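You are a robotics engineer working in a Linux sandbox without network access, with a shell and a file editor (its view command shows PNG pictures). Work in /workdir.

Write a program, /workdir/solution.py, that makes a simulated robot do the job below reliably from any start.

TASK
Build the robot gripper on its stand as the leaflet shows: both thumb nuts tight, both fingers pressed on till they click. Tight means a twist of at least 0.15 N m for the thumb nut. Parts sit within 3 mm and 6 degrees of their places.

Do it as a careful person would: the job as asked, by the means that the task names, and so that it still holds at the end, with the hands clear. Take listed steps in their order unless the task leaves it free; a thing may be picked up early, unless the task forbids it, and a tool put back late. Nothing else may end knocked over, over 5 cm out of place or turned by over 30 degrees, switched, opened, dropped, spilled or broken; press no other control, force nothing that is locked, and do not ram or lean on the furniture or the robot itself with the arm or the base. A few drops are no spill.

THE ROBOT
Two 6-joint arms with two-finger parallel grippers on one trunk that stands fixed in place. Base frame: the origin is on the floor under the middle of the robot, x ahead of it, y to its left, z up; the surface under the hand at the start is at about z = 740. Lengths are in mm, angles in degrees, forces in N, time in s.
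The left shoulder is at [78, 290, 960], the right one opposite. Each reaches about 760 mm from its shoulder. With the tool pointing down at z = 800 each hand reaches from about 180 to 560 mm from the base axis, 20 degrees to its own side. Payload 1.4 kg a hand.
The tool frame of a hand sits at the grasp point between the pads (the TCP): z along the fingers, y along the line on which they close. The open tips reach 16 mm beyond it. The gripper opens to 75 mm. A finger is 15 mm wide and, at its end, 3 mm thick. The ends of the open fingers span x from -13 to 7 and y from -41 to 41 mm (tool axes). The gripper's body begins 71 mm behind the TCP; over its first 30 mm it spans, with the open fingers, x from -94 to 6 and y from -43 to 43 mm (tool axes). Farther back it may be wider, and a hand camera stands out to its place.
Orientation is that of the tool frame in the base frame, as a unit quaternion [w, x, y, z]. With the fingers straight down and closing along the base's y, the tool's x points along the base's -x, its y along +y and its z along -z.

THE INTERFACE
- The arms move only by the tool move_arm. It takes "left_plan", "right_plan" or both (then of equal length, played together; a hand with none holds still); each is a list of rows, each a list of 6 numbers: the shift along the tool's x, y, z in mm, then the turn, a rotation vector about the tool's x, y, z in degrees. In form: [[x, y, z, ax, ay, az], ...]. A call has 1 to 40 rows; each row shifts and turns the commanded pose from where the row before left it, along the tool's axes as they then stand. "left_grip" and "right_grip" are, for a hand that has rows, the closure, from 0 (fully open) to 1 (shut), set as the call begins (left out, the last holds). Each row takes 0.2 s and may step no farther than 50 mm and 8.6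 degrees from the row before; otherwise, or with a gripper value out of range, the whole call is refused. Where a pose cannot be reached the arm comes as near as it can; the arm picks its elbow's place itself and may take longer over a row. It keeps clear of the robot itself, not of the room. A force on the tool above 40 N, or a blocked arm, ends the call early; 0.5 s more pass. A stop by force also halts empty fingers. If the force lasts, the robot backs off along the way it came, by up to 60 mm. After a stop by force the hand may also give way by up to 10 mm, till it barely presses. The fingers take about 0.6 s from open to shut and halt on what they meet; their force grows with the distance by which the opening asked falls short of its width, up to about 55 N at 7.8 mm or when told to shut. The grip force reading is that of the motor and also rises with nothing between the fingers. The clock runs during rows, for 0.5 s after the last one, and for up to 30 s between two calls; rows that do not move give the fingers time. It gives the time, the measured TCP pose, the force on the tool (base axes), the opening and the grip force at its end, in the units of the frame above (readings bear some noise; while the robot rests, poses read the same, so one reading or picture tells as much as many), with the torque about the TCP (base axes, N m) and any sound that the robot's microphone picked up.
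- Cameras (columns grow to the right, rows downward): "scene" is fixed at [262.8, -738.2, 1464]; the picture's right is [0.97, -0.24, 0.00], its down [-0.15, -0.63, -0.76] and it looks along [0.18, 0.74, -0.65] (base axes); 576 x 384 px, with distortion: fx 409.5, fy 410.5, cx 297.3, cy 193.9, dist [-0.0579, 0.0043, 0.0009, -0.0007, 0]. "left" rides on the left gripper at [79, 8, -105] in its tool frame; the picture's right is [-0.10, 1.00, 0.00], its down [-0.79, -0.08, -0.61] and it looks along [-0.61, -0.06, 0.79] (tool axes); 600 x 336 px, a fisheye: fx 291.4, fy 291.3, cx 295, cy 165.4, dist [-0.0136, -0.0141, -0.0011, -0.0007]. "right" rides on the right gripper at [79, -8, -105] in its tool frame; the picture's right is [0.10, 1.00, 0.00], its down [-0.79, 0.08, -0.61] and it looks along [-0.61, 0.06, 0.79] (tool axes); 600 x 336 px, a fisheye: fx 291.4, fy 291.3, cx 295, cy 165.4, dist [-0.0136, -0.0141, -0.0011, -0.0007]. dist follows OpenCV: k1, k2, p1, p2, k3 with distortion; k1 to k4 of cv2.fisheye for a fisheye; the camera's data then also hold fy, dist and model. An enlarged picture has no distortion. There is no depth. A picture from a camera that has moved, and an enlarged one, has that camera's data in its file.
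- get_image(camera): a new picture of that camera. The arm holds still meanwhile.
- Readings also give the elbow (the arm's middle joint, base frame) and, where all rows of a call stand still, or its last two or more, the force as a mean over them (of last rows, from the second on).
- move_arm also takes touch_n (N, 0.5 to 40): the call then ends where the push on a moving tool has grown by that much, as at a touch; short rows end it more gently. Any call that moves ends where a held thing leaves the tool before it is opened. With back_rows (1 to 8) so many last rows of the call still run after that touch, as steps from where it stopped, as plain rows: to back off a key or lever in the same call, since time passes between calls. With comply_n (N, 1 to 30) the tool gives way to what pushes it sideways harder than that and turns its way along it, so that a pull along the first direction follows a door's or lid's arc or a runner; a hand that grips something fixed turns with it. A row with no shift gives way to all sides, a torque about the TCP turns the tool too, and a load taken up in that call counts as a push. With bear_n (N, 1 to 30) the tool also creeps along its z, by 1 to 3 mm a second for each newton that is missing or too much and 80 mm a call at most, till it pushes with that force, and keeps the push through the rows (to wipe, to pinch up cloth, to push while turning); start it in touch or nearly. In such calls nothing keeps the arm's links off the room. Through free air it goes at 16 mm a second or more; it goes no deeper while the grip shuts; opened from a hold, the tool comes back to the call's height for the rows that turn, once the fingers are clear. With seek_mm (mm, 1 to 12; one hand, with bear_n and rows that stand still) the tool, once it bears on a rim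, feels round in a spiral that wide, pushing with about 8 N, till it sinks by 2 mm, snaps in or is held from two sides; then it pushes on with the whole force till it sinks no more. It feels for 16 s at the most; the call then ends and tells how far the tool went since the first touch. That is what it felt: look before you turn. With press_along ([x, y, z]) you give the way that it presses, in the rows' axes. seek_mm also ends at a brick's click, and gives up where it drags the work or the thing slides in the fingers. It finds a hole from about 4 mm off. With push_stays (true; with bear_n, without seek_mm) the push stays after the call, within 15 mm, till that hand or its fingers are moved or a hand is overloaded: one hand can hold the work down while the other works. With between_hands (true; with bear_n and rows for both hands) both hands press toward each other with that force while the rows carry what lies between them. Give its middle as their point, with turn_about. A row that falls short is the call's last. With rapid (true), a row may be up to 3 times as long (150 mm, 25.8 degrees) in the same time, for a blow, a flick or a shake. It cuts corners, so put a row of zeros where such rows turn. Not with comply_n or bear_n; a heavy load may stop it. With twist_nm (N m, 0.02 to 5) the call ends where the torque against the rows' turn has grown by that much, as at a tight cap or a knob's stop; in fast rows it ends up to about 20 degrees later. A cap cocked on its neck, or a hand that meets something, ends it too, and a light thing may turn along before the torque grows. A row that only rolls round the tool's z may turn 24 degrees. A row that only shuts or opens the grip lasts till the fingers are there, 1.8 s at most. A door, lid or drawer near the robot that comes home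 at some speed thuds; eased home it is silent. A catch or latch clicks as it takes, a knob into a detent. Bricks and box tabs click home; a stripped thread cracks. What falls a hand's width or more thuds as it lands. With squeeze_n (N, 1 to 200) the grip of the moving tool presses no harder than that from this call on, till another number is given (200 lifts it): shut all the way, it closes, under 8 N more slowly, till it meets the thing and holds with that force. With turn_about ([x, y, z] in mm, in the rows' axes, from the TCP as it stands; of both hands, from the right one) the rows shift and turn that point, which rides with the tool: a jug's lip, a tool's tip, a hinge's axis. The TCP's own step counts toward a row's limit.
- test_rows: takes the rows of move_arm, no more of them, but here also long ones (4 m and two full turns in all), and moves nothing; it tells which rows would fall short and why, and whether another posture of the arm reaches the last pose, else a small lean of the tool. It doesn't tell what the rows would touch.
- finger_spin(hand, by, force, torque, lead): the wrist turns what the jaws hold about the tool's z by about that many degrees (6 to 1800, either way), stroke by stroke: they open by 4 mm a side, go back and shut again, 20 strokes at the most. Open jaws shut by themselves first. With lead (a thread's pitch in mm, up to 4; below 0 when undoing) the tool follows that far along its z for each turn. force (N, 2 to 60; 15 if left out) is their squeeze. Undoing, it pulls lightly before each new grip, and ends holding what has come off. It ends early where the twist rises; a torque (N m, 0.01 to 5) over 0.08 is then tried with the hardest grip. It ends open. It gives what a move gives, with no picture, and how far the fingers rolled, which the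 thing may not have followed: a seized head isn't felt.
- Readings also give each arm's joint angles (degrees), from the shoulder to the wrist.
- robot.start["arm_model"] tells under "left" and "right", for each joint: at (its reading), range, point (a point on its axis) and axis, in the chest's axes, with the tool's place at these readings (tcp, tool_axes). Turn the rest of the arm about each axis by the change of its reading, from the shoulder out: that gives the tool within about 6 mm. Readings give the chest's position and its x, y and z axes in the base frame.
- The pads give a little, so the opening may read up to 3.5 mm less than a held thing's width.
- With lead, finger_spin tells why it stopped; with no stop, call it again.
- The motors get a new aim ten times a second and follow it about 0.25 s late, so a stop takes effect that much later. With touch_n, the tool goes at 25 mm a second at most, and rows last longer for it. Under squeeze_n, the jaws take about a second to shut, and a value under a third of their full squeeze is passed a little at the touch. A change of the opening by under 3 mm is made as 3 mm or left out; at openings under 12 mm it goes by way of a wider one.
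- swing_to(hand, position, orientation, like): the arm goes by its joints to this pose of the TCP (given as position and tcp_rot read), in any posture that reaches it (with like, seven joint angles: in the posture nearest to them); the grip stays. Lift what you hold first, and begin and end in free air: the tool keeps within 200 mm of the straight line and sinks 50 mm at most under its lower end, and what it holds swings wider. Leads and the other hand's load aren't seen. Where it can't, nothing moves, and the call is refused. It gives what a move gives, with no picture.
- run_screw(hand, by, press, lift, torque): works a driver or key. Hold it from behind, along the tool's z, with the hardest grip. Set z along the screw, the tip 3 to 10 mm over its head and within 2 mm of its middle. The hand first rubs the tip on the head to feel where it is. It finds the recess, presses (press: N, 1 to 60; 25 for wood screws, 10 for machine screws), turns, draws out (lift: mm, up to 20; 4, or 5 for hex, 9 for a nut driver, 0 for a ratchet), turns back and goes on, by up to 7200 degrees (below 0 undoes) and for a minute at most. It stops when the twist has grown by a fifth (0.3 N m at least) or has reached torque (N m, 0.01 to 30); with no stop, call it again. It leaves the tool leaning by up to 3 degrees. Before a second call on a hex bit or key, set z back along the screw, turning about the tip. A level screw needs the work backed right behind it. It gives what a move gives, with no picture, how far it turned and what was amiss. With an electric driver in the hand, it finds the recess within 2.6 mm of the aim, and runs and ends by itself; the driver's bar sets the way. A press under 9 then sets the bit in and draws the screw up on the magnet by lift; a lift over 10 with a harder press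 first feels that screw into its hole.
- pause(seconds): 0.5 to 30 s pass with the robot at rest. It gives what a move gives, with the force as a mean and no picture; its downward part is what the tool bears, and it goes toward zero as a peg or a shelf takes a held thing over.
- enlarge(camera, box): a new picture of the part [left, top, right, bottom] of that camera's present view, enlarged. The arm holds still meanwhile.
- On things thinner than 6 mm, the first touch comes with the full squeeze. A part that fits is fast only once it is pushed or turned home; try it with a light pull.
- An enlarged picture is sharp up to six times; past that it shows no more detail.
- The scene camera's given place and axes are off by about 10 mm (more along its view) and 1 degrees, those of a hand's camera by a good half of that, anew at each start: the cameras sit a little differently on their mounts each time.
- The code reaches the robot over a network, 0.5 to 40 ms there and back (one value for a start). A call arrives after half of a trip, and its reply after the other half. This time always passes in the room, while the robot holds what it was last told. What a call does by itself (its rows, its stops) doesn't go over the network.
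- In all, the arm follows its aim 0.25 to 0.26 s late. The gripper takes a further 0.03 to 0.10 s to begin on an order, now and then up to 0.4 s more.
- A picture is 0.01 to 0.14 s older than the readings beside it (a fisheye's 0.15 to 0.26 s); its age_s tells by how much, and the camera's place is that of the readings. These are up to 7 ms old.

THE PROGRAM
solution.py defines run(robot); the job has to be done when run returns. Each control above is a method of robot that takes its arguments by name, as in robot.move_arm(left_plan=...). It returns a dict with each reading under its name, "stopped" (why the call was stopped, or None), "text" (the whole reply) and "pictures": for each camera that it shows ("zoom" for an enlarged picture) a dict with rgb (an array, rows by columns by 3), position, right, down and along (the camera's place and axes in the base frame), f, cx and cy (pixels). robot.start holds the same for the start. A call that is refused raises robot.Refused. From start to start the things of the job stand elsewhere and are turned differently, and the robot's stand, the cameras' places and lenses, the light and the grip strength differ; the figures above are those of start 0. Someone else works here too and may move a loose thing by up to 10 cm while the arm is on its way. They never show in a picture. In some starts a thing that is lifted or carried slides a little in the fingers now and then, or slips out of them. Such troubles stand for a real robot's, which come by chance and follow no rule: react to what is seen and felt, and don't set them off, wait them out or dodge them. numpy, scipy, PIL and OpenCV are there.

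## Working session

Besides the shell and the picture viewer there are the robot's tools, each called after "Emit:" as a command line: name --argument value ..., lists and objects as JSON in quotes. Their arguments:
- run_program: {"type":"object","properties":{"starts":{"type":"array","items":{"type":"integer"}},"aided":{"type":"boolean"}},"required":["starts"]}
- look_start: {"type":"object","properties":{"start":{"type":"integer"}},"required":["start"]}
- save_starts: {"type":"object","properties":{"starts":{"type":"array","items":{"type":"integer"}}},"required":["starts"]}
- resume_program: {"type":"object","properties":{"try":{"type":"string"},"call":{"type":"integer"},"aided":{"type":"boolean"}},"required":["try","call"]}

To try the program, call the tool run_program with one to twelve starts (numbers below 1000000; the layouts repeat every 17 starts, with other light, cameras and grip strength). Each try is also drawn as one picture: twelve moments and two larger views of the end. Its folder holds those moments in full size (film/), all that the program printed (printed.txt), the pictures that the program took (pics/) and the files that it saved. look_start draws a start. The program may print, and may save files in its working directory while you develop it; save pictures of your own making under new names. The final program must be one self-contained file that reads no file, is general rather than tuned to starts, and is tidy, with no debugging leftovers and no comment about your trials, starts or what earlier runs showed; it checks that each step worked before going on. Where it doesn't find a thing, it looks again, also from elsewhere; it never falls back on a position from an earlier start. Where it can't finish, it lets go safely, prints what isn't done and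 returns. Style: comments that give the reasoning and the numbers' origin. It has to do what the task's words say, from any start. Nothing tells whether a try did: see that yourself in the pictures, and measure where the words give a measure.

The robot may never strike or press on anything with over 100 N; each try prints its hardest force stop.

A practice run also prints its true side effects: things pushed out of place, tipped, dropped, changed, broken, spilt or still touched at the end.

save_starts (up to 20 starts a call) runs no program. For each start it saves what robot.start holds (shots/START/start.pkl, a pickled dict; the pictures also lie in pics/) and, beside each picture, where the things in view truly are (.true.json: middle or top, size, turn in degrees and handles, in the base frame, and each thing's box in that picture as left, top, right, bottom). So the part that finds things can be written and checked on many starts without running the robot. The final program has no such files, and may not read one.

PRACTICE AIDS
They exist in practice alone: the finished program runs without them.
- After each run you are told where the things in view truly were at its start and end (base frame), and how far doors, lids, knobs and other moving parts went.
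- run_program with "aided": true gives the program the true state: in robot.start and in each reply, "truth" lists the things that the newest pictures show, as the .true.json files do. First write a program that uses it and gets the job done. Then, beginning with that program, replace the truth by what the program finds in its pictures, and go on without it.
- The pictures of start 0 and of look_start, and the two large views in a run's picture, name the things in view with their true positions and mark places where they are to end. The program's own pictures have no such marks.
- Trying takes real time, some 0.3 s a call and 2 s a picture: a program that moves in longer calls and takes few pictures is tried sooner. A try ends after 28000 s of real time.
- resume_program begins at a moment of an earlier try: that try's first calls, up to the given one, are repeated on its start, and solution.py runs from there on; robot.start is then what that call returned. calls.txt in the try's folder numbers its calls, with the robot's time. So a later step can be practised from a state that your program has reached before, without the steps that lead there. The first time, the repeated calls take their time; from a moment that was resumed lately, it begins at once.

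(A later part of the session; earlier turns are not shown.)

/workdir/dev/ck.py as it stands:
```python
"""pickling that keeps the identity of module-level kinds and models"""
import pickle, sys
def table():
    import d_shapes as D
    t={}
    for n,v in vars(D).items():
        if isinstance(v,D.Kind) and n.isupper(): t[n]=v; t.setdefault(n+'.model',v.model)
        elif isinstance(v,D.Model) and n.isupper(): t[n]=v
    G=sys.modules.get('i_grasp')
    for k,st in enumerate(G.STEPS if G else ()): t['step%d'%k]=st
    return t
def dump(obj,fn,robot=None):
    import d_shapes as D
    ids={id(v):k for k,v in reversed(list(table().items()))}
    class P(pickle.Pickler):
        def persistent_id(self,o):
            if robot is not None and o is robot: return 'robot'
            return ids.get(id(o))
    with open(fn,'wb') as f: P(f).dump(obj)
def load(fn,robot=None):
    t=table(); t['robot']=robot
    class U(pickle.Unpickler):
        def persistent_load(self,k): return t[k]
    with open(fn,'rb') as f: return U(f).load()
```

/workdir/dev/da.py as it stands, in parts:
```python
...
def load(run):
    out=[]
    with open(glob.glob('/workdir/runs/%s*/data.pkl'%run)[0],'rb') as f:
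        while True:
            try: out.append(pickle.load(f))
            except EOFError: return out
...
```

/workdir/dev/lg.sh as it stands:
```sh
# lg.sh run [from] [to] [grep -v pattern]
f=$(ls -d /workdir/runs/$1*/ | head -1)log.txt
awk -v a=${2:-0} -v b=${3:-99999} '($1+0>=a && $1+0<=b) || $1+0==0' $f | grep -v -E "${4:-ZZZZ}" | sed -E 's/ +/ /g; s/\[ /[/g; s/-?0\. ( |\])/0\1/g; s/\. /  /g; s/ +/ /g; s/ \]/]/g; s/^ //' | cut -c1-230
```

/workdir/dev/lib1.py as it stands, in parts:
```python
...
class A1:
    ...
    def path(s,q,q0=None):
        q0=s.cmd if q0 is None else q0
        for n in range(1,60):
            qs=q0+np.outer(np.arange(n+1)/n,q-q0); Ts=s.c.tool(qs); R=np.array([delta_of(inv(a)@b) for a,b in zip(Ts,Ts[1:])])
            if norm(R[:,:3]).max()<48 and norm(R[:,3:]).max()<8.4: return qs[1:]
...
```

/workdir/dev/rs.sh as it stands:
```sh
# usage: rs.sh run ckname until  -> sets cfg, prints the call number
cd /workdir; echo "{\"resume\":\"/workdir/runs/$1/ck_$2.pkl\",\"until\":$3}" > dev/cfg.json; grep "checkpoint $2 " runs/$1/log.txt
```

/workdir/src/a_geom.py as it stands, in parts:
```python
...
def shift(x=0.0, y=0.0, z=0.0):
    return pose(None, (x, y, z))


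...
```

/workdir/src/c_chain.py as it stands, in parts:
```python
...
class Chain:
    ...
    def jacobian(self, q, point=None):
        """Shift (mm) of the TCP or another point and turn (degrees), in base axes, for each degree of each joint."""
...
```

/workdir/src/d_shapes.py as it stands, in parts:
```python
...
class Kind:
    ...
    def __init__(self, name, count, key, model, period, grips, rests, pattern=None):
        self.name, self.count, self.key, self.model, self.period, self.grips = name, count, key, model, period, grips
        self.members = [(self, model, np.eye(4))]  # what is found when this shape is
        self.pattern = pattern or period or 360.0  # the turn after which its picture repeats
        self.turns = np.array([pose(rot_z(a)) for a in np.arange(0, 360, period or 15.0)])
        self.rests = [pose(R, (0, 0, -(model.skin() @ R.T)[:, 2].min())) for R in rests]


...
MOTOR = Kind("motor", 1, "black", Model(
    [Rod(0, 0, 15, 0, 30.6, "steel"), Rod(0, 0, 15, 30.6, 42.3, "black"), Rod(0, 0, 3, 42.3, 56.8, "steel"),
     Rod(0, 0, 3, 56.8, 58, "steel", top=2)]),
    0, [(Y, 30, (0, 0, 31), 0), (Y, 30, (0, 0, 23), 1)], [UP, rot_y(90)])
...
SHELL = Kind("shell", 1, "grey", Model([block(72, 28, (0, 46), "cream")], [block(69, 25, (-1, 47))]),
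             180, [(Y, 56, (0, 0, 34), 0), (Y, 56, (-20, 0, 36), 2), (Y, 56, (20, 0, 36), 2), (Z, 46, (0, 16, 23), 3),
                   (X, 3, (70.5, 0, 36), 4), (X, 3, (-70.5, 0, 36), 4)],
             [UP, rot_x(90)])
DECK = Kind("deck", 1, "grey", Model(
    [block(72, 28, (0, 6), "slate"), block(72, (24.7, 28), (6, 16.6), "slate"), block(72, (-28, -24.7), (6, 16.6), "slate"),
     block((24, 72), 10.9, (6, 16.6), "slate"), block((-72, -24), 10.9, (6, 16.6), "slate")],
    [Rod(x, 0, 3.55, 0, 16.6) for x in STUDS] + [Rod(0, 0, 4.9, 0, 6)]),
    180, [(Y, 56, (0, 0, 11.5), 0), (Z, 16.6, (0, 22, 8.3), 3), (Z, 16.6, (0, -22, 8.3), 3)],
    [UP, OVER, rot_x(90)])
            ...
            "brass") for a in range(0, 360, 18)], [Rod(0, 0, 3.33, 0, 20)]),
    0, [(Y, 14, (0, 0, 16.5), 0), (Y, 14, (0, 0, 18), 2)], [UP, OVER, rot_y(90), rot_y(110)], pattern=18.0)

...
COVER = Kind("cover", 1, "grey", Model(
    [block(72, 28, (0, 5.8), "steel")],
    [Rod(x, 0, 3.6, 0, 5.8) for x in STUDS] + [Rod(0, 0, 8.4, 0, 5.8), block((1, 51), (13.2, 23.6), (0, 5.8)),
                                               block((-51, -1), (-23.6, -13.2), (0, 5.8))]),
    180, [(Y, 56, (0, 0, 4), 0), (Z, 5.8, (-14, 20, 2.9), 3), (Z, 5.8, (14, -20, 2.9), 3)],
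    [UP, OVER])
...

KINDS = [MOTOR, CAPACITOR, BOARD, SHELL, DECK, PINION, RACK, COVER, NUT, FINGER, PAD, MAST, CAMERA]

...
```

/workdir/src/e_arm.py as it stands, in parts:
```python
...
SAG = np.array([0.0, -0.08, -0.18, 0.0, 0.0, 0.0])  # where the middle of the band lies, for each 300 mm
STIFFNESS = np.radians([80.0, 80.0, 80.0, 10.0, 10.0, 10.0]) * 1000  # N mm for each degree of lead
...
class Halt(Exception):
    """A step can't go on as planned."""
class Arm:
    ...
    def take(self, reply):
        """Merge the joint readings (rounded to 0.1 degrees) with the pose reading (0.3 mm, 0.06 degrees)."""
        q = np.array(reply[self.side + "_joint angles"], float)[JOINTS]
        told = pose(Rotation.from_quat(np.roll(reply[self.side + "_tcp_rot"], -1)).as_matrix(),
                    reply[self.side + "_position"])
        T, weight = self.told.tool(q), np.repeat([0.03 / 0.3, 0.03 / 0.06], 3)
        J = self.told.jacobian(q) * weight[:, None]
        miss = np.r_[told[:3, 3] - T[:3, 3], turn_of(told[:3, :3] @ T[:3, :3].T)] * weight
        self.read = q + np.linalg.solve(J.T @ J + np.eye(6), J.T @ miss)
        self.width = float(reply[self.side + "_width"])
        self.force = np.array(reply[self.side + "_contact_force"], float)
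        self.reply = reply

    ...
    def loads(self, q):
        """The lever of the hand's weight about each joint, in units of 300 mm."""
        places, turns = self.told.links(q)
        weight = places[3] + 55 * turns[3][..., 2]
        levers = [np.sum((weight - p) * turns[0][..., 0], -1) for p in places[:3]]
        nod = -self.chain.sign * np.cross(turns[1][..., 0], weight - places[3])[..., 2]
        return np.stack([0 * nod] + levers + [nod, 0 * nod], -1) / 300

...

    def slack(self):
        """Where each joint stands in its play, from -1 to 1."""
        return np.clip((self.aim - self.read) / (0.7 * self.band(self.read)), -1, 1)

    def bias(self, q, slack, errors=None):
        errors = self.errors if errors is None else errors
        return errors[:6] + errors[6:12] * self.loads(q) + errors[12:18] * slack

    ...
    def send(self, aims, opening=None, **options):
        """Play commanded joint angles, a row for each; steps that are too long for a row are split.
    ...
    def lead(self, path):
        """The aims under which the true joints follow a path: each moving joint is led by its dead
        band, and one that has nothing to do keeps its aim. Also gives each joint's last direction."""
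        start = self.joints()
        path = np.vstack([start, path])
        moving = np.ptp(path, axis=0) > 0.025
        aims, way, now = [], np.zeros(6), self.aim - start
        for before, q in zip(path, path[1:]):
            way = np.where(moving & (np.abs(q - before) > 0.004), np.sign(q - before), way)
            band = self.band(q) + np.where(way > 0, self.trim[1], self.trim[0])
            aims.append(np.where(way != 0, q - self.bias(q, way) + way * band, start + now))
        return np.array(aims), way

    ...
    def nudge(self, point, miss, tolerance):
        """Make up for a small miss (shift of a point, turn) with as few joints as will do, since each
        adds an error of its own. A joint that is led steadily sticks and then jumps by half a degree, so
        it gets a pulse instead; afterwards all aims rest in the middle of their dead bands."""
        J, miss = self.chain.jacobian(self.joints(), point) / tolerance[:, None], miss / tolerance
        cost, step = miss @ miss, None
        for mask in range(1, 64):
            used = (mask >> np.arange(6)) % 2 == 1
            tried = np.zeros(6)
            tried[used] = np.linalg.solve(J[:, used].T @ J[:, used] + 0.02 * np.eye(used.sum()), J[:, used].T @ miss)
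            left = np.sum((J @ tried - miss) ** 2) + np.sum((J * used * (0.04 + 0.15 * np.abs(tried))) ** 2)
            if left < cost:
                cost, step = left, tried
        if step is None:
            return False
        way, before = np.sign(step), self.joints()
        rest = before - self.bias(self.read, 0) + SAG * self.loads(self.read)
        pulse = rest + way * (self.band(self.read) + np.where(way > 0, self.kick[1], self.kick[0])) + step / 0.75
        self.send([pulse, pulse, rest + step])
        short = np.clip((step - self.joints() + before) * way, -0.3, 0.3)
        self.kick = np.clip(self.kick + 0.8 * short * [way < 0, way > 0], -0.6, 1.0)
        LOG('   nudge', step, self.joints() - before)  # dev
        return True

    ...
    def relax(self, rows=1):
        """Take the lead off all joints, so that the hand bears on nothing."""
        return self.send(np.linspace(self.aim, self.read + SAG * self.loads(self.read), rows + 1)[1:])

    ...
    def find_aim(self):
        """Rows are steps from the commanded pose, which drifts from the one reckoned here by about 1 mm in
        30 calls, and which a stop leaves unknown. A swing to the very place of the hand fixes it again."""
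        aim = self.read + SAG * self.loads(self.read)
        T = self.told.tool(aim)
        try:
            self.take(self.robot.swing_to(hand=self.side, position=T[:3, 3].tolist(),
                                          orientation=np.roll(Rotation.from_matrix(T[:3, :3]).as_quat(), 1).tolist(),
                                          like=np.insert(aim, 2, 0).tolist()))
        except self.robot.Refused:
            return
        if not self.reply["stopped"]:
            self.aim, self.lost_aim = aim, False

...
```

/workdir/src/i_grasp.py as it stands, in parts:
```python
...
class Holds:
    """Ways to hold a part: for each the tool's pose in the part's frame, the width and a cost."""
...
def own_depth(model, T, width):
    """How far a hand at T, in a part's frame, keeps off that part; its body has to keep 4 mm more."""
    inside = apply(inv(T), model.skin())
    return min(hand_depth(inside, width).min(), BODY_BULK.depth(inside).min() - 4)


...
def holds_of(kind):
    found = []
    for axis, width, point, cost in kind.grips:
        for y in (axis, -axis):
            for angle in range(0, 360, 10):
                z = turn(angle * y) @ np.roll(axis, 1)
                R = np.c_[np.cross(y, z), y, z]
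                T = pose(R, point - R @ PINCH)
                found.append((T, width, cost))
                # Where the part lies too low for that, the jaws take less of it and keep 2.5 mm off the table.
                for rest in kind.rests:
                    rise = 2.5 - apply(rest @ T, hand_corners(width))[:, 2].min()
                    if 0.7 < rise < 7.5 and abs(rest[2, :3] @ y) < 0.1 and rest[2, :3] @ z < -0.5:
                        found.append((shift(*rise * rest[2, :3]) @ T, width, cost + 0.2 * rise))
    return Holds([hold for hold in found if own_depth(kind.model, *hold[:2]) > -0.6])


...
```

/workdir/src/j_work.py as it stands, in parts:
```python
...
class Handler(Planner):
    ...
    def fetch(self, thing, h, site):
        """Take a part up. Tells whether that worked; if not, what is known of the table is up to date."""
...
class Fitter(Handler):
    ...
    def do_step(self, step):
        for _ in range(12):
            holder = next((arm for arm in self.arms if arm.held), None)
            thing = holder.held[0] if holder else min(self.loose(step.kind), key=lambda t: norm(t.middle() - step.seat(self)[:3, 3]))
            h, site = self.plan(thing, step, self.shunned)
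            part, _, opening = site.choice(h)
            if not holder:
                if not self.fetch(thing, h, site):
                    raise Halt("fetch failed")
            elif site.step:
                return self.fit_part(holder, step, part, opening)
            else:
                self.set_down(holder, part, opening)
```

View /workdir/tmp/l1.png

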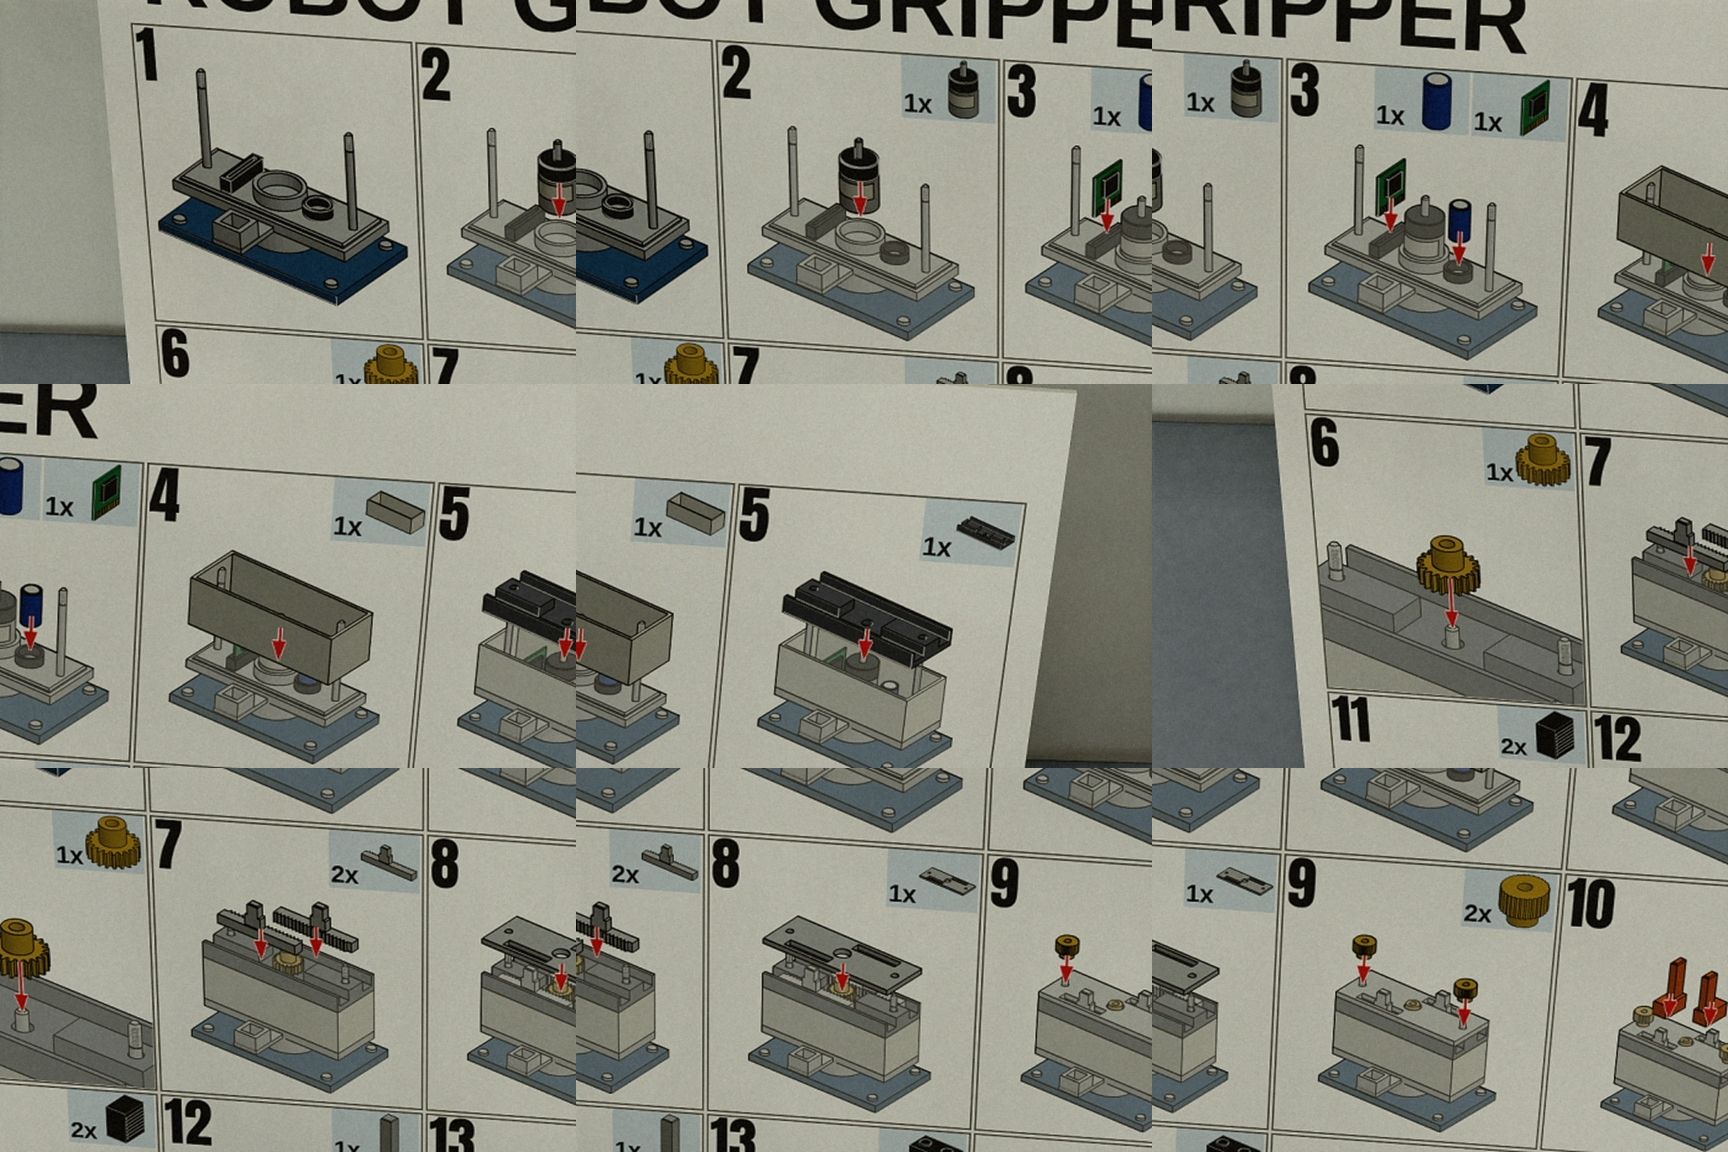

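View /workdir/tmp/l2.png

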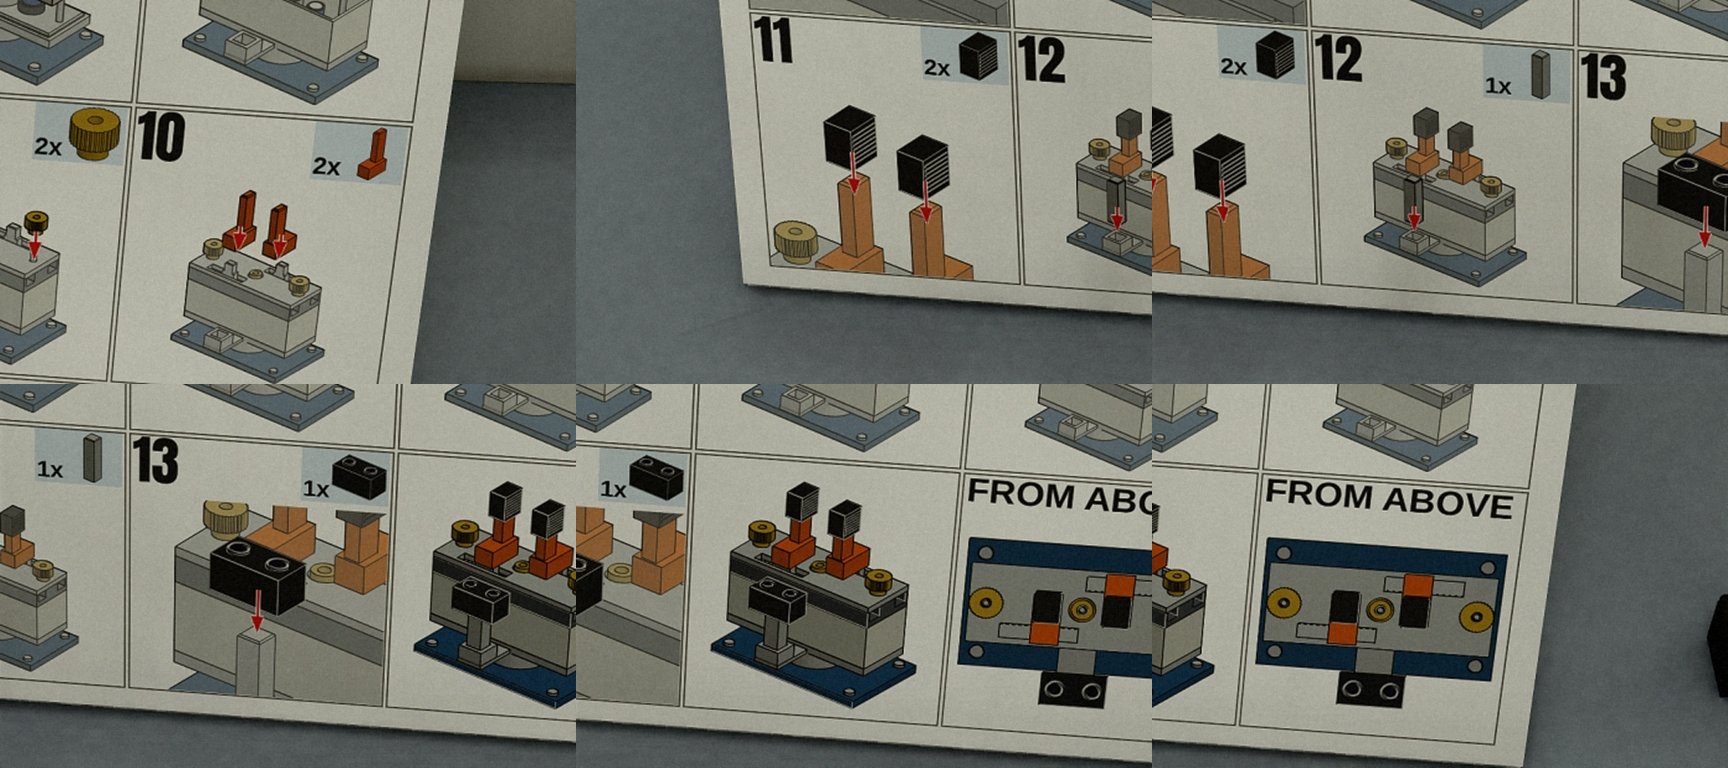

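```bash
cd /workdir && sh dev/lg.sh 024 220 9999 observe; sh dev/rs.sh 024_start25 5 8
```

```text
220 300.3 nudge [0 0 0 -0.11 0.19 0.14] [-0.12 0.01 0.01 -0.09 -0.04 0.18]
220 300.3 gate [0.06 0.62 0 -1.53 0.28 0.13]
221 301.4 nudge [0.07 0 0 0 0 -0.23] [0.14 -0 -0 -0.01 0.05 -0.43]
221 301.4 gate [-0.16 -0.12 0 -1.5 0.09 -0.4]
222 302.6 nudge [0 0 0 0 0.2 0.36] [0.01 0.01 0.01 0.01 0.17 0.17]
222 302.6 gate [-0.01 0.31 0 -1.37 0.05 -0.22]
223 303.7 nudge [0 0 0 0 0.06 0.17] [0.08 -0 -0 -0.01 0.26 0.3]
223 303.7 gate [-0.05 0.49 0 -1.19 -0.03 0.05]
223 303.7 gate [-0.05 0.49 0 -1.19 -0.03 0.05]
226 305.5 dip to -2.00 [0.34 -0.58 0.51 -0.35 -0.07 -0.15] [-6.3 7.1 0.2]
228 305.5 down [-0.15 -1.06 0.17 -0.22 -0.2 -0.12]
233 309.6 SEATED shell [-0.23 -1.21 0.65 -0.6 -0.01 0]
233 309.6 checkpoint 4 cpu 16.29
233 309.6 plan deck@[308, 395, 746]/0.87 2.58 [[l [308 395.] 56 10 0.27] [l seat 56 10 2.31]]
236 317.2 hover 0.78 [1.79 -1.46 0.98 -0.31 -0.45 0.12]
238 319.4 at grip 0.75 [1.14 0.7 1.29 -0.43 0.2 0.65]
239 322.1 shut 55.80 56.00 32.70
241 323.8 in hand 0.73 [-0.2 -0.21 0.05 0.05 -0.58 0.21] 55.80
241 323.8 plan deck@[310, 396, 746]/0.87 1.96 [[l seat 56 9 1.96]]
242 326.5 watcher True 3665 200 363.99 0.00 -0.28
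245 333.9 gate [-8.14 -3.25 0.07 -0.47 0.81 -0.65]
247 336.2 gate [-0.75 0.51 -5.11 0.28 0.89 -0.04]
249 336.2 gate [-0.51 1.09 -3.59 0.23 0.83 -0.09]
250 337.6 nudge [0 -0.38 -0.14 0 0 0.16] [-0.06 -0.07 -0.08 -0.12 0.01 -0.07]
250 337.6 gate [0.64 0.73 -2.69 0.04 0.62 -0.1]
251 338.8 nudge [0.1 -0.34 0 0.08 0 0.18] [0.1 -0.01 -0.02 0.1 0.01 0.26]
251 338.8 gate [-0.43 0.39 -2.54 0.11 0.7 0.05]
252 339.9 nudge [0 -0.33 0 0 0 -0.09] [-0.14 -0.61 1.33 -0.76 -0.11 0]
252 339.9 gate [-0.45 1.61 -3.32 0 0.76 0.18]
253 341.0 nudge [0.1 -0.3 -0.21 0 0 -0.11] [0.17 0.08 0.66 -0.62 0.01 -0.02]
253 341.0 gate [-1.42 0.64 -6.89 0.1 0.83 0]
255 342.9 gate [-2.97 0.78 -1.09 0.63 0.45 -0.01]
257 342.9 gate [-1.06 1.95 -0.96 0.55 0.4 0.07]
258 344.3 nudge [0 0 -0.25 -0.25 -0.16 0] [-0 0.02 0.01 -0.29 -0.31 0.03]
258 344.3 gate [-0.91 0.32 -1.25 0.14 0.45 0.07]
258 344.3 gate [-0.91 0.32 -1.25 0.14 0.45 0.07]
260 344.3 gate [0.73 0.1 0 -0.3 0.22 0.08]
261 346.3 dip to 25.40 [1.38 0.45 38.08 -0.58 -0.97 0] [8.3 -6.9 4.4]
263 346.3 down [-1.96 -0.39 35.54 -0.19 -0.61 -0.03]
264 347.7 gate [-2.48 0.01 -2.39 -0 -0.61 -0.06]
266 347.7 gate [-2.39 -0.15 -2.47 0.23 -0.59 -0.03]
267 349.0 nudge [-0.21 -0.1 -0.29 0 0 -0.13] [-0.06 0.08 -0.09 -0.13 0.03 -0.18]
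267 349.0 gate [-1.21 -0.35 -2.74 0.15 -0.73 -0.15]
268 350.3 nudge [-0.14 -0.29 0 0 0 0] [-0.01 0 0.4 -0.45 0 0.12]
268 350.3 gate [-0.94 -0.51 -4.51 0.11 -0.75 -0.02]
269 351.4 nudge [-0.12 -0.5 0 0.17 0 -0.07] [-0.26 -0.81 0.61 -0.18 0.11 -0.15]
269 351.4 gate [0.72 1.5 -0.46 -0.09 -1.12 0.09]
270 352.6 nudge [0 0 -0.09 0 -0.49 0] [0.03 0.09 0.28 -0.18 -0.64 0.05]
270 352.6 gate [-1.31 0.25 -2.53 -0.39 -0.53 0.04]
271 353.7 nudge [0 -0.15 -0.15 0 0.2 -0.05] [0.01 0.03 0.52 -0.53 0.11 -0.14]
271 353.7 gate [-0.86 0.33 -4.99 -0.31 -0.62 -0.1]
272 354.8 nudge [0 -0.54 0 0.07 0.12 0.07] [-0 -0.85 0.78 -0.39 0.12 0.26]
272 354.8 gate [-0.86 0.64 -1.47 -0.56 -0.99 0.17]
273 356.0 nudge [0 0 -0.18 0 0 -0.16] [-0.02 -0.06 0.21 -0.17 -0.02 -0.01]
273 356.0 gate [-0.77 0.74 -1.86 -0.59 -0.99 0.18]
274 357.1 nudge [0 0 -0.2 0 0 -0.11] [-0.01 0.09 -0.21 0.04 0.01 -0.01]
274 357.1 gate [-0.3 0.4 -1.71 -0.64 -1.05 0.17]
275 358.2 nudge [0 -0.12 0 0 -0.06 -0.16] [0.02 0 0.31 -0.11 -0.2 -0.23]
275 358.2 gate [-1.31 0.43 -3.16 -0.62 -0.8 -0.1]
276 359.4 nudge [0 -0.2 -0.16 0 0.18 0] [-0.16 -0.08 -0.71 0.01 -0.02 0.03]
276 359.4 gate [1.71 -0.89 0 -1.2 -1.33 0.08]
277 360.5 nudge [0 0.07 0 0.43 -0.18 0] [0.09 0.19 0.32 0.52 0.06 -0.15]
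277 360.5 gate [-1.33 1.63 -2.28 -0.42 -0.69 -0.14]
278 361.7 nudge [0 0 -0.45 0 0 0.17] [0.09 0.01 -1.01 -0.02 0.08 0.11]
278 361.7 gate [1 -1.7 0 -1.1 -1.44 -0.12]
279 362.8 nudge [0 0.07 0 0.43 0.12 0.08] [-0.08 0.09 0.51 0.74 0.1 -0.09]
279 362.8 gate [-1.92 2.9 -0.85 -0.07 -0.6 -0.11]
280 363.9 nudge [0 0 -0.18 -0.53 -0.18 0.12] [-0.07 0 -0.71 -0.41 -0.36 0.13]
280 363.9 gate [0.65 -0.8 0 -1.12 -1.09 0.03]
281 365.7 dip to 25.40 [0.79 -1.05 21.66 0.11 -0.26 -0.04] [-3 2.6 -1.3]
282 367.2 dip to -2.00 [-0.47 0.71 0.16 0.01 -0.11 -0.09] [6.9 -6.7 7.2]
284 367.2 down [-0.58 0.34 -0.34 0.35 -0.04 -0.2]
289 371.3 SEATED deck [-0.58 0.73 0.1 0.32 0.06 -0.19]
289 371.3 checkpoint 5 cpu 20.61
 289  371.3 checkpoint 5 cpu 20.61
```

```bash
cd /workdir && cat dev/da.py; cat > tmp/w.py <<'E'
import sys; sys.path[:0]=['/workdir/src','/workdir/dev']
import pickle,glob,numpy as np
np.set_printoptions(precision=2,suppress=True,linewidth=200)
rows={}
for f in glob.glob('/workdir/runs/02*/data.pkl'):
    F=open(f,'rb')
    while 1:
        try: name,n,t,k=pickle.load(F)
        except EOFError: break
        if name!='send': continue
        aims=np.array(k['aims']); 
        if len(aims)<4 or np.abs(aims[-1]-aims[-2]).max()>0: continue
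        last=aims[-2]-aims[-4]
        lag=aims[-1]-k['read']
        for j in (1,2,3):
            if abs(last[j])>0.3 and abs(k['loads'][j])>0.4:
                w=np.sign(last[j]); rows.setdefault((k['held'],j,w),[]).append((lag[j]-w*k['band'][j])/k['loads'][j])
for key in sorted(rows,key=str): print(key,len(rows[key]),np.median(rows[key]).round(2),np.array(rows[key])[:8])
E
python tmp/w.py
```

```text
import pickle,sys,glob,numpy as np
np.set_printoptions(precision=2,suppress=True,linewidth=200)
def load(run):
    out=[]
    with open(glob.glob('/workdir/runs/%s*/data.pkl'%run)[0],'rb') as f:
        while True:
            try: out.append(pickle.load(f))
            except EOFError: return out
if __name__=='__main__':
    D=load(sys.argv[1]); j=[int(a) for a in sys.argv[2].split(',')]; lo,hi=int(sys.argv[3]),int(sys.argv[4])
    for name,n,t,k in D:
        if name=='send' and lo<=n<=hi:
            a0,r0=k['was']; a1=k['aims'][-1]; r1=k['read']
            print(n,k['side'][0],' | '.join('%5.2f %5.2f %5.2f (%4.2f)'%(a1[i]-a0[i],r1[i]-r0[i],a1[i]-r1[i],k['band'][i]) for i in j))
('capacitor', 1, np.float64(1.0)) 1 -0.23 [-0.23]
('capacitor', 2, np.float64(-1.0)) 1 0.12 [0.12]
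('capacitor', 2, np.float64(1.0)) 2 0.36 [0.25 0.46]
('deck', 1, np.float64(-1.0)) 2 -0.14 [-0.93  0.64]
('deck', 1, np.float64(1.0)) 2 -0.07 [-0.29  0.16]
('deck', 2, np.float64(-1.0)) 1 -0.66 [-0.66]
('deck', 2, np.float64(1.0)) 2 -0.44 [-0.26 -0.62]
('driver board', 1, np.float64(-1.0)) 1 -0.21 [-0.21]
('driver board', 1, np.float64(1.0)) 2 0.14 [-0.02  0.31]
('driver board', 2, np.float64(1.0)) 3 -0.54 [-0.54  0.93 -0.68]
('motor', 1, np.float64(-1.0)) 1 0.01 [0.01]
('motor', 1, np.float64(1.0)) 1 -0.27 [-0.27]
('motor', 2, np.float64(1.0)) 2 -0.52 [-0.34 -0.7 ]
('shell', 1, np.float64(-1.0)) 1 -0.41 [-0.41]
('shell', 1, np.float64(1.0)) 2 -0.15 [-0.33  0.03]
('shell', 2, np.float64(-1.0)) 1 -0.23 [-0.23]
('shell', 2, np.float64(1.0)) 1 0.22 [0.22]
(None, 1, np.float64(-1.0)) 10 0.73 [ 0.74  0.79  0.74  0.75  0.73  0.72 -0.32  0.31]
(None, 1, np.float64(1.0)) 12 -0.63 [-0.18 -1.02 -1.02 -1.03 -0.97 -1.03 -1.02 -0.28]
(None, 2, np.float64(-1.0)) 13 0.28 [ 0.76  0.8   0.62  0.38  0.37  0.28 -0.22  0.56]
(None, 2, np.float64(1.0)) 7 -0.95 [-0.95 -0.95 -0.95 -0.96 -0.86 -0.96  0.23]
```

```bash
cd /workdir && python - <<'E'
import re
p='src/e_arm.py'; s=open(p).read()
s=s.replace('''        """Merge the joint readings (rounded to 0.1 degrees) with the pose reading (0.3 mm, 0.06 degrees)."""''','''        """Merge the joint readings (good to 0.04 degrees) with the pose reading (0.15 mm, 0.05 degrees)."""''')
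s=s.replace("np.repeat([0.03 / 0.3, 0.03 / 0.06], 3)","np.repeat([0.04 / 0.15, 0.04 / 0.05], 3)")
s=s.replace('''    def slack(self):''','''    def lift(self, q):
        """The lead that bears the part in hand, which the robot's own controller knows nothing of."""
        weight = self.held[0].kind.mass * 9.81 if self.held else 0.0
        return np.degrees(self.told.jacobian(q)[2]) * weight / STIFFNESS

    def at_rest(self):
        """The aims that lie in the middle of the dead bands."""
        return self.read + SAG * self.loads(self.read) + self.lift(self.read)

    def slack(self):''')
s=s.replace('''aims.append(np.where(way != 0, q - self.bias(q, way) + way * band, start + now))''','''aims.append(np.where(way != 0, q - self.bias(q, way) + way * band + self.lift(q), start + now))''')
s=s.replace('''        rest = before - self.bias(self.read, 0) + SAG * self.loads(self.read)
''','''        rest = self.at_rest()
''')
s=s.replace("self.send(np.linspace(self.aim, self.read + SAG * self.loads(self.read), rows + 1)[1:])","self.send(np.linspace(self.aim, self.at_rest(), rows + 1)[1:])")
s=s.replace("        aim = self.read + SAG * self.loads(self.read)\n","        aim = self.at_rest()\n")
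open(p,'w').write(s)
p='src/d_shapes.py'; s=open(p).read()
s=s.replace('''KINDS = [MOTOR''','''# Masses in kg, from the arm's sag under the heavier parts; the others weigh too little to matter.
MOTOR.mass, SHELL.mass, DECK.mass, COVER.mass = 0.12, 0.06, 0.18, 0.11

KINDS = [MOTOR''')
s=s.replace('''        self.members = [(self''','''        self.mass = 0.02
        self.members = [(self''')
open(p,'w').write(s)
E
grep -n "relax()" src/j_work.py
```

```text
280:                arm.relax()
338:        arm.relax()
```

Emit:
resume_program --try "024_start25" --call 289

```text
start 25: the program ran to its end; ended at 387 s after 10 calls; force stops 0; side effects: none; picture: runs/025_start25/film.png
truly, at the start (base frame, mm): gear motor middle [534.0, -172.0, 769.0], turned -170.0 degrees; driver board middle [439.0, 147.0, 764.0], turned -88.0 degrees; capacitor middle [504.0, -28.0, 755.0], turned -115.0 degrees; gripper shell middle [441.0, 347.0, 763.0], turned -47.0 degrees; guide deck middle [308.0, 395.0, 748.0], turned -96.0 degrees; brass pinion middle [536.0, 126.0, 750.0], turned 58.0 degrees; slotted cover middle [602.0, -343.0, 761.0], turned -121.0 degrees; toothed rack middle [203.0, 375.0, 757.0], turned 107.0 degrees; finger pad middle [210.0, -438.0, 753.0], turned -43.0 degrees; toothed rack middle [386.0, 102.0, 757.0], turned -90.0 degrees; finger pad middle [427.0, -443.0, 753.0], turned 40.0 degrees; camera mast middle [441.0, 97.0, 776.0], turned -88.0 degrees; wrist camera middle [276.0, -363.0, 752.0], turned 160.0 degrees; thumb nut middle [266.0, -202.0, 749.0], turned -112.0 degrees; gripper finger middle [241.0, 4.0, 748.0], turned 53.0 degrees; thumb nut middle [444.0, -137.0, 749.0], turned -41.0 degrees
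truly, at the end (base frame, mm): gear motor middle [414.0, -45.0, 808.0], turned 101.0 degrees; driver board middle [415.0, -12.0, 797.0], turned -90.0 degrees; capacitor middle [415.0, -77.0, 794.0], turned 153.0 degrees; gripper shell middle [415.0, -45.0, 799.0], turned -90.0 degrees; guide deck middle [414.0, -44.0, 830.0], turned 90.0 degrees; brass pinion middle [538.0, 127.0, 750.0], turned 45.0 degrees; slotted cover middle [602.0, -343.0, 761.0], turned -121.0 degrees; toothed rack middle [203.0, 375.0, 757.0], turned 107.0 degrees; finger pad middle [210.0, -438.0, 753.0], turned -43.0 degrees; toothed rack middle [386.0, 102.0, 757.0], turned -90.0 degrees; finger pad middle [427.0, -443.0, 753.0], turned 40.0 degrees; camera mast middle [441.0, 97.0, 776.0], turned -87.0 degrees; wrist camera middle [276.0, -363.0, 752.0], turned 160.0 degrees; thumb nut middle [266.0, -202.0, 749.0], turned -112.0 degrees; gripper finger middle [241.0, 4.0, 748.0], turned 53.0 degrees; thumb nut middle [444.0, -137.0, 749.0], turned -41.0 degrees
```

```bash
cd /workdir && sh dev/lg.sh 025 0 9999; python dev/kv.py 025 0-999 cols=3 size=450
```

```text
289 0.0 plan pinion@[535, 126, 748]/0.73 1.27 [[l [535 126.] 14 10 0.05] [l seat 14 10 1.22]]
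292 378.2 hover 0.80 [2.47 1.08 -0.36 -0.03 -0.17 0.28]
294 380.4 at grip 0.81 [2.21 1.03 0.92 -0.48 0.13 0.08]
295 381.7 nudge [0 0 0.31 0.13 0 -0.14] [-0.05 -0.01 0.39 0.47 0 -0.3]
296 381.7 at grip 0.81 [-1.63 -0.79 0.04 -0.09 -0.64 0.02]
297 384.0 shut 21.00 14.00 32.00
299 387.5 Traceback (most recent call last):
File "/workdir/dev/devrun.py", line 27, in run
c.do_step(step); checkpoint(c,str(k+1))
~~~~~~~~~^^^^^^
File "/workdir/src/j_work.py", line 359, in do_step
raise Halt("fetch failed")
e_arm.Halt: fetch failed

3
```

View /workdir/tmp/m.png

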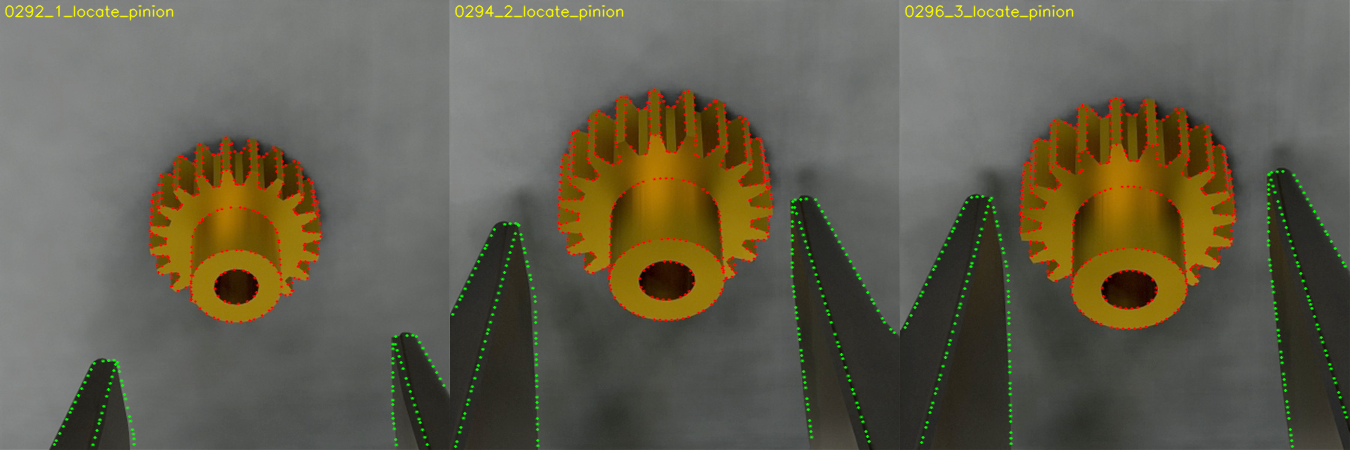

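```bash
cd /workdir && python - <<'E'
p='src/d_shapes.py'; s=open(p).read()
s=s.replace("[(Y, 14, (0, 0, 16.5), 0), (Y, 14, (0, 0, 18), 2)]","[(Y, 14, (0, 0, 19.5), 0), (Y, 14, (0, 0, 21.5), 2)]")
open(p,'w').write(s)
p='src/i_grasp.py'; s=open(p).read()
s=s.replace("    return Holds([hold for hold in found if own_depth(kind.model, *hold[:2]) > -0.6])","    # The jaws have to close on the right place even if the hand comes 2 mm too far.\n    return Holds([(T, width, cost) for T, width, cost in found if own_depth(kind.model, T @ shift(0, 0, 2), width) > -0.6])")
open(p,'w').write(s)
p='src/j_work.py'; s=open(p).read()
s=s.replace('''                if not self.fetch(thing, h, site):
                    raise Halt("fetch failed")''','''                if not self.fetch(thing, h, site) and thing not in self.things:
                    raise Halt("fetch failed")''')
open(p,'w').write(s)
E
```

```text
(no output)
```

Emit:
resume_program --try "024_start25" --call 289

```text
start 25: the program ran to its end; ended at 455 s after 67 calls; force stops 0; side effects: none; picture: runs/026_start25/film.png
truly, at the start (base frame, mm): gear motor middle [534.0, -172.0, 769.0], turned -170.0 degrees; driver board middle [439.0, 147.0, 764.0], turned -88.0 degrees; capacitor middle [504.0, -28.0, 755.0], turned -115.0 degrees; gripper shell middle [441.0, 347.0, 763.0], turned -47.0 degrees; guide deck middle [308.0, 395.0, 748.0], turned -96.0 degrees; brass pinion middle [536.0, 126.0, 750.0], turned 58.0 degrees; slotted cover middle [602.0, -343.0, 761.0], turned -121.0 degrees; toothed rack middle [203.0, 375.0, 757.0], turned 107.0 degrees; finger pad middle [210.0, -438.0, 753.0], turned -43.0 degrees; toothed rack middle [386.0, 102.0, 757.0], turned -90.0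 degrees; finger pad middle [427.0, -443.0, 753.0], turned 40.0 degrees; camera mast middle [441.0, 97.0, 776.0], turned -88.0 degrees; wrist camera middle [276.0, -363.0, 752.0], turned 160.0 degrees; thumb nut middle [266.0, -202.0, 749.0], turned -112.0 degrees; gripper finger middle [241.0, 4.0, 748.0], turned 53.0 degrees; thumb nut middle [444.0, -137.0, 749.0], turned -41.0 degrees
truly, at the end (base frame, mm): gear motor middle [414.0, -45.0, 808.0], turned 102.0 degrees; gripper shell middle [415.0, -45.0, 799.0], turned -90.0 degrees; guide deck middle [414.0, -44.0, 830.0], turned 90.0 degrees; brass pinion middle [415.0, -45.0, 838.0], turned 39.0 degrees; slotted cover middle [602.0, -343.0, 761.0], turned -121.0 degrees; toothed rack middle [203.0, 375.0, 757.0], turned 107.0 degrees; finger pad middle [210.0, -438.0, 753.0], turned -43.0 degrees; toothed rack middle [396.0, -29.0, 845.0], turned -90.0 degrees; finger pad middle [427.0, -443.0, 753.0], turned 40.0 degrees; camera mast middle [441.0, 97.0, 776.0], turned -87.0 degrees; wrist camera middle [276.0, -363.0, 752.0], turned 160.0 degrees; thumb nut middle [266.0, -202.0, 749.0], turned -112.0 degrees; gripper finger middle [241.0, 4.0, 748.0], turned 53.0 degrees; thumb nut middle [444.0, -137.0, 749.0], turned -41.0 degrees; gripper finger middle [368.0, -230.0, 748.0], turned -69.0 degrees; cover rest middle [602.0, -343.0, 749.0], turned -121.0 degrees
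```

```bash
cd /workdir && sh dev/lg.sh 026 0 9999 "observe|nudge"; python dev/kv.py 026 observe_rack cols=4 size=400
```

```text
289 0.0 plan pinion@[535, 126, 748]/0.73 1.23 [[l [535 126.] 14 0 0.00] [l seat 14 0 1.23]]
292 380.2 hover 0.77 [2.74 0.57 -0.45 0.05 -0.31 0.17]
294 382.4 at grip 0.75 [0.73 1.27 -0.59 -0.03 -0.11 0]
295 385.1 shut 12.20 14.00 29.60
297 386.8 in hand 0.68 [0.35 -0.22 -0.12 0.32 -0.57 0.56] 12.20
297 386.8 plan pinion@[537, 126, 748]/0.73 1.17 [[l seat 14 1 1.17]]
298 389.9 watcher True 3839 200 344.18 0.07 0.47
301 394.3 gate [-6.49 -6.23 12.51 -0.25 0.61 0]
303 396.9 gate [0.22 0.96 0.82 0.13 -0.07 0]
305 396.9 gate [-0.36 0.53 0.21 -0.11 -0.01 0]
306 399.1 dip to -0.30 [-0.53 -0.2 0.04 -0.11 0.04 0] [8.1 -6.8 0.2]
307 400.0 dip to -2.00 [-0.46 -0.23 -0.94 -0 -0.01 0] [3.5 -1.8 6]
309 400.0 down [0.36 0.18 -0 -0.09 -0.21 0]
314 404.1 SEATED pinion [0.25 0.1 -0.06 0.13 0.03 0]
314 404.1 checkpoint 6 cpu 5.17
314 404.1 plan rack@[387, 102, 755]/0.82 1.40 [[l [387 102.] 8 20 0.20] [l seat 8 20 0.20]]
317 411.4 hover 0.64 [-1.13 0.87 1.81 -0.21 0.56 -0.31]
319 413.6 at grip 0.68 [-2.22 0.96 -0.75 -0.03 -0.1 -0.05]
321 414.9 at grip 0.74 [1.91 -3.13 3.75 1.13 0.54 -0.37]
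323 418.7 shut 7.50 8.00 42.50
325 420.5 in hand 0.62 [-0.36 0.03 0.54 0.2 0.29 0.06] 7.50
325 420.5 plan rack@[389, 103, 755]/0.82 0.21 [[l seat 8 21 0.21]]
326 423.3 watcher True 3844 200 356.26 0.03 -0.28
329 427.7 gate [-0.64 1.53 19.92 0.46 -0.23 0.17]
331 430.0 gate [-1.22 0.4 0 0.27 0.25 -0.03]
333 430.0 gate [-1.84 -0.82 0 0.02 0.57 -0.01]
334 431.6 gate [-0.03 -0.55 -0.1 0.32 -0 -0.07]
335 432.8 gate [0.87 0.26 0 0.29 -0.02 0.05]
336 433.9 gate [-1.04 0.59 0 0.32 0.4 0.02]
337 435.0 gate [-1.1 0.57 0 0.33 0.41 0.06]
338 436.2 gate [-0.21 -0.47 -0.27 0.32 0.09 -0.05]
339 437.3 gate [0.38 0.37 -0.02 0.51 -0.05 0.2]
339 437.3 gate [0.38 0.37 -0.02 0.51 -0.05 0.2]
341 437.3 gate [0.72 0.76 -0.16 0.51 -0.04 0.18]
342 438.8 gate [1.14 1.25 -0.11 0.43 -0.01 0.16]
343 439.9 gate [-0.69 -0.41 -0.14 -0.01 0.46 0]
344 441.1 gate [0.11 -0.31 -0.12 0.27 0.01 -0.46]
344 441.1 gate [0.11 -0.31 -0.12 0.27 0.01 -0.46]
346 441.1 gate [0.07 -0.28 -0.03 0.3 0.05 -0.38]
347 443.1 dip to 0.60 [-0.2 1.16 0.59 0.16 -0 0.15] [6.2 -5 -0.9]
348 444.0 dip to -2.00 [-0.7 0.87 -0.41 0.1 0.12 0.25] [3.5 -1.1 5.6]
350 444.0 down [-1.12 0.17 0.13 0.1 0.05 -0.05]
355 448.4 SEATED rack [-0.98 0.05 0.15 0.15 -0.13 0.01]
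355 448.4 checkpoint 7 cpu 10.04
355 448.4 plan rack@[202, 375, 755]/0.87 8.11 [[l [202 375.] 8 0 0.00] [l [240 -130.] 8 0 0.00] [r [240 -130.] 8 10 0.06] [r seat 8 10 0.05]]
356 455.4 STOP move_arm stopped in row 29 (left hand): the arm was blocked (arm near the robot's body); the commanded pose is now the measured one
356 455.4 Traceback (most recent call last):
File "/workdir/dev/devrun.py", line 27, in run
c.do_step(step); checkpoint(c,str(k+1))
~~~~~~~~~^^^^^^
File "/workdir/src/j_work.py", line 358, in do_step
if not self.fetch(thing, h, site) and thing not in self.things:
~~~~~~~~~~^^^^^^^^^^^^^^^^
File "/workdir/src/j_work.py", line 33, in fetch
self.travel(arm, arm.chain.joints(tool @ shift(0, 0, -STANDOFF)), opening, rest=0)
~~~~~~~~~~~^^^^^^^^^^^^^^^^^^^^^^^^^^^^^^^^^^^^^^^^^^^^^^^^^^^^^^^^^^^^^^^^^^^^^^^
File "/workdir/src/f_space.py", line 207, in travel
raise Halt("the %s arm met something on its way" % arm.side)
e_arm.Halt: the left arm met something on its way

11
```

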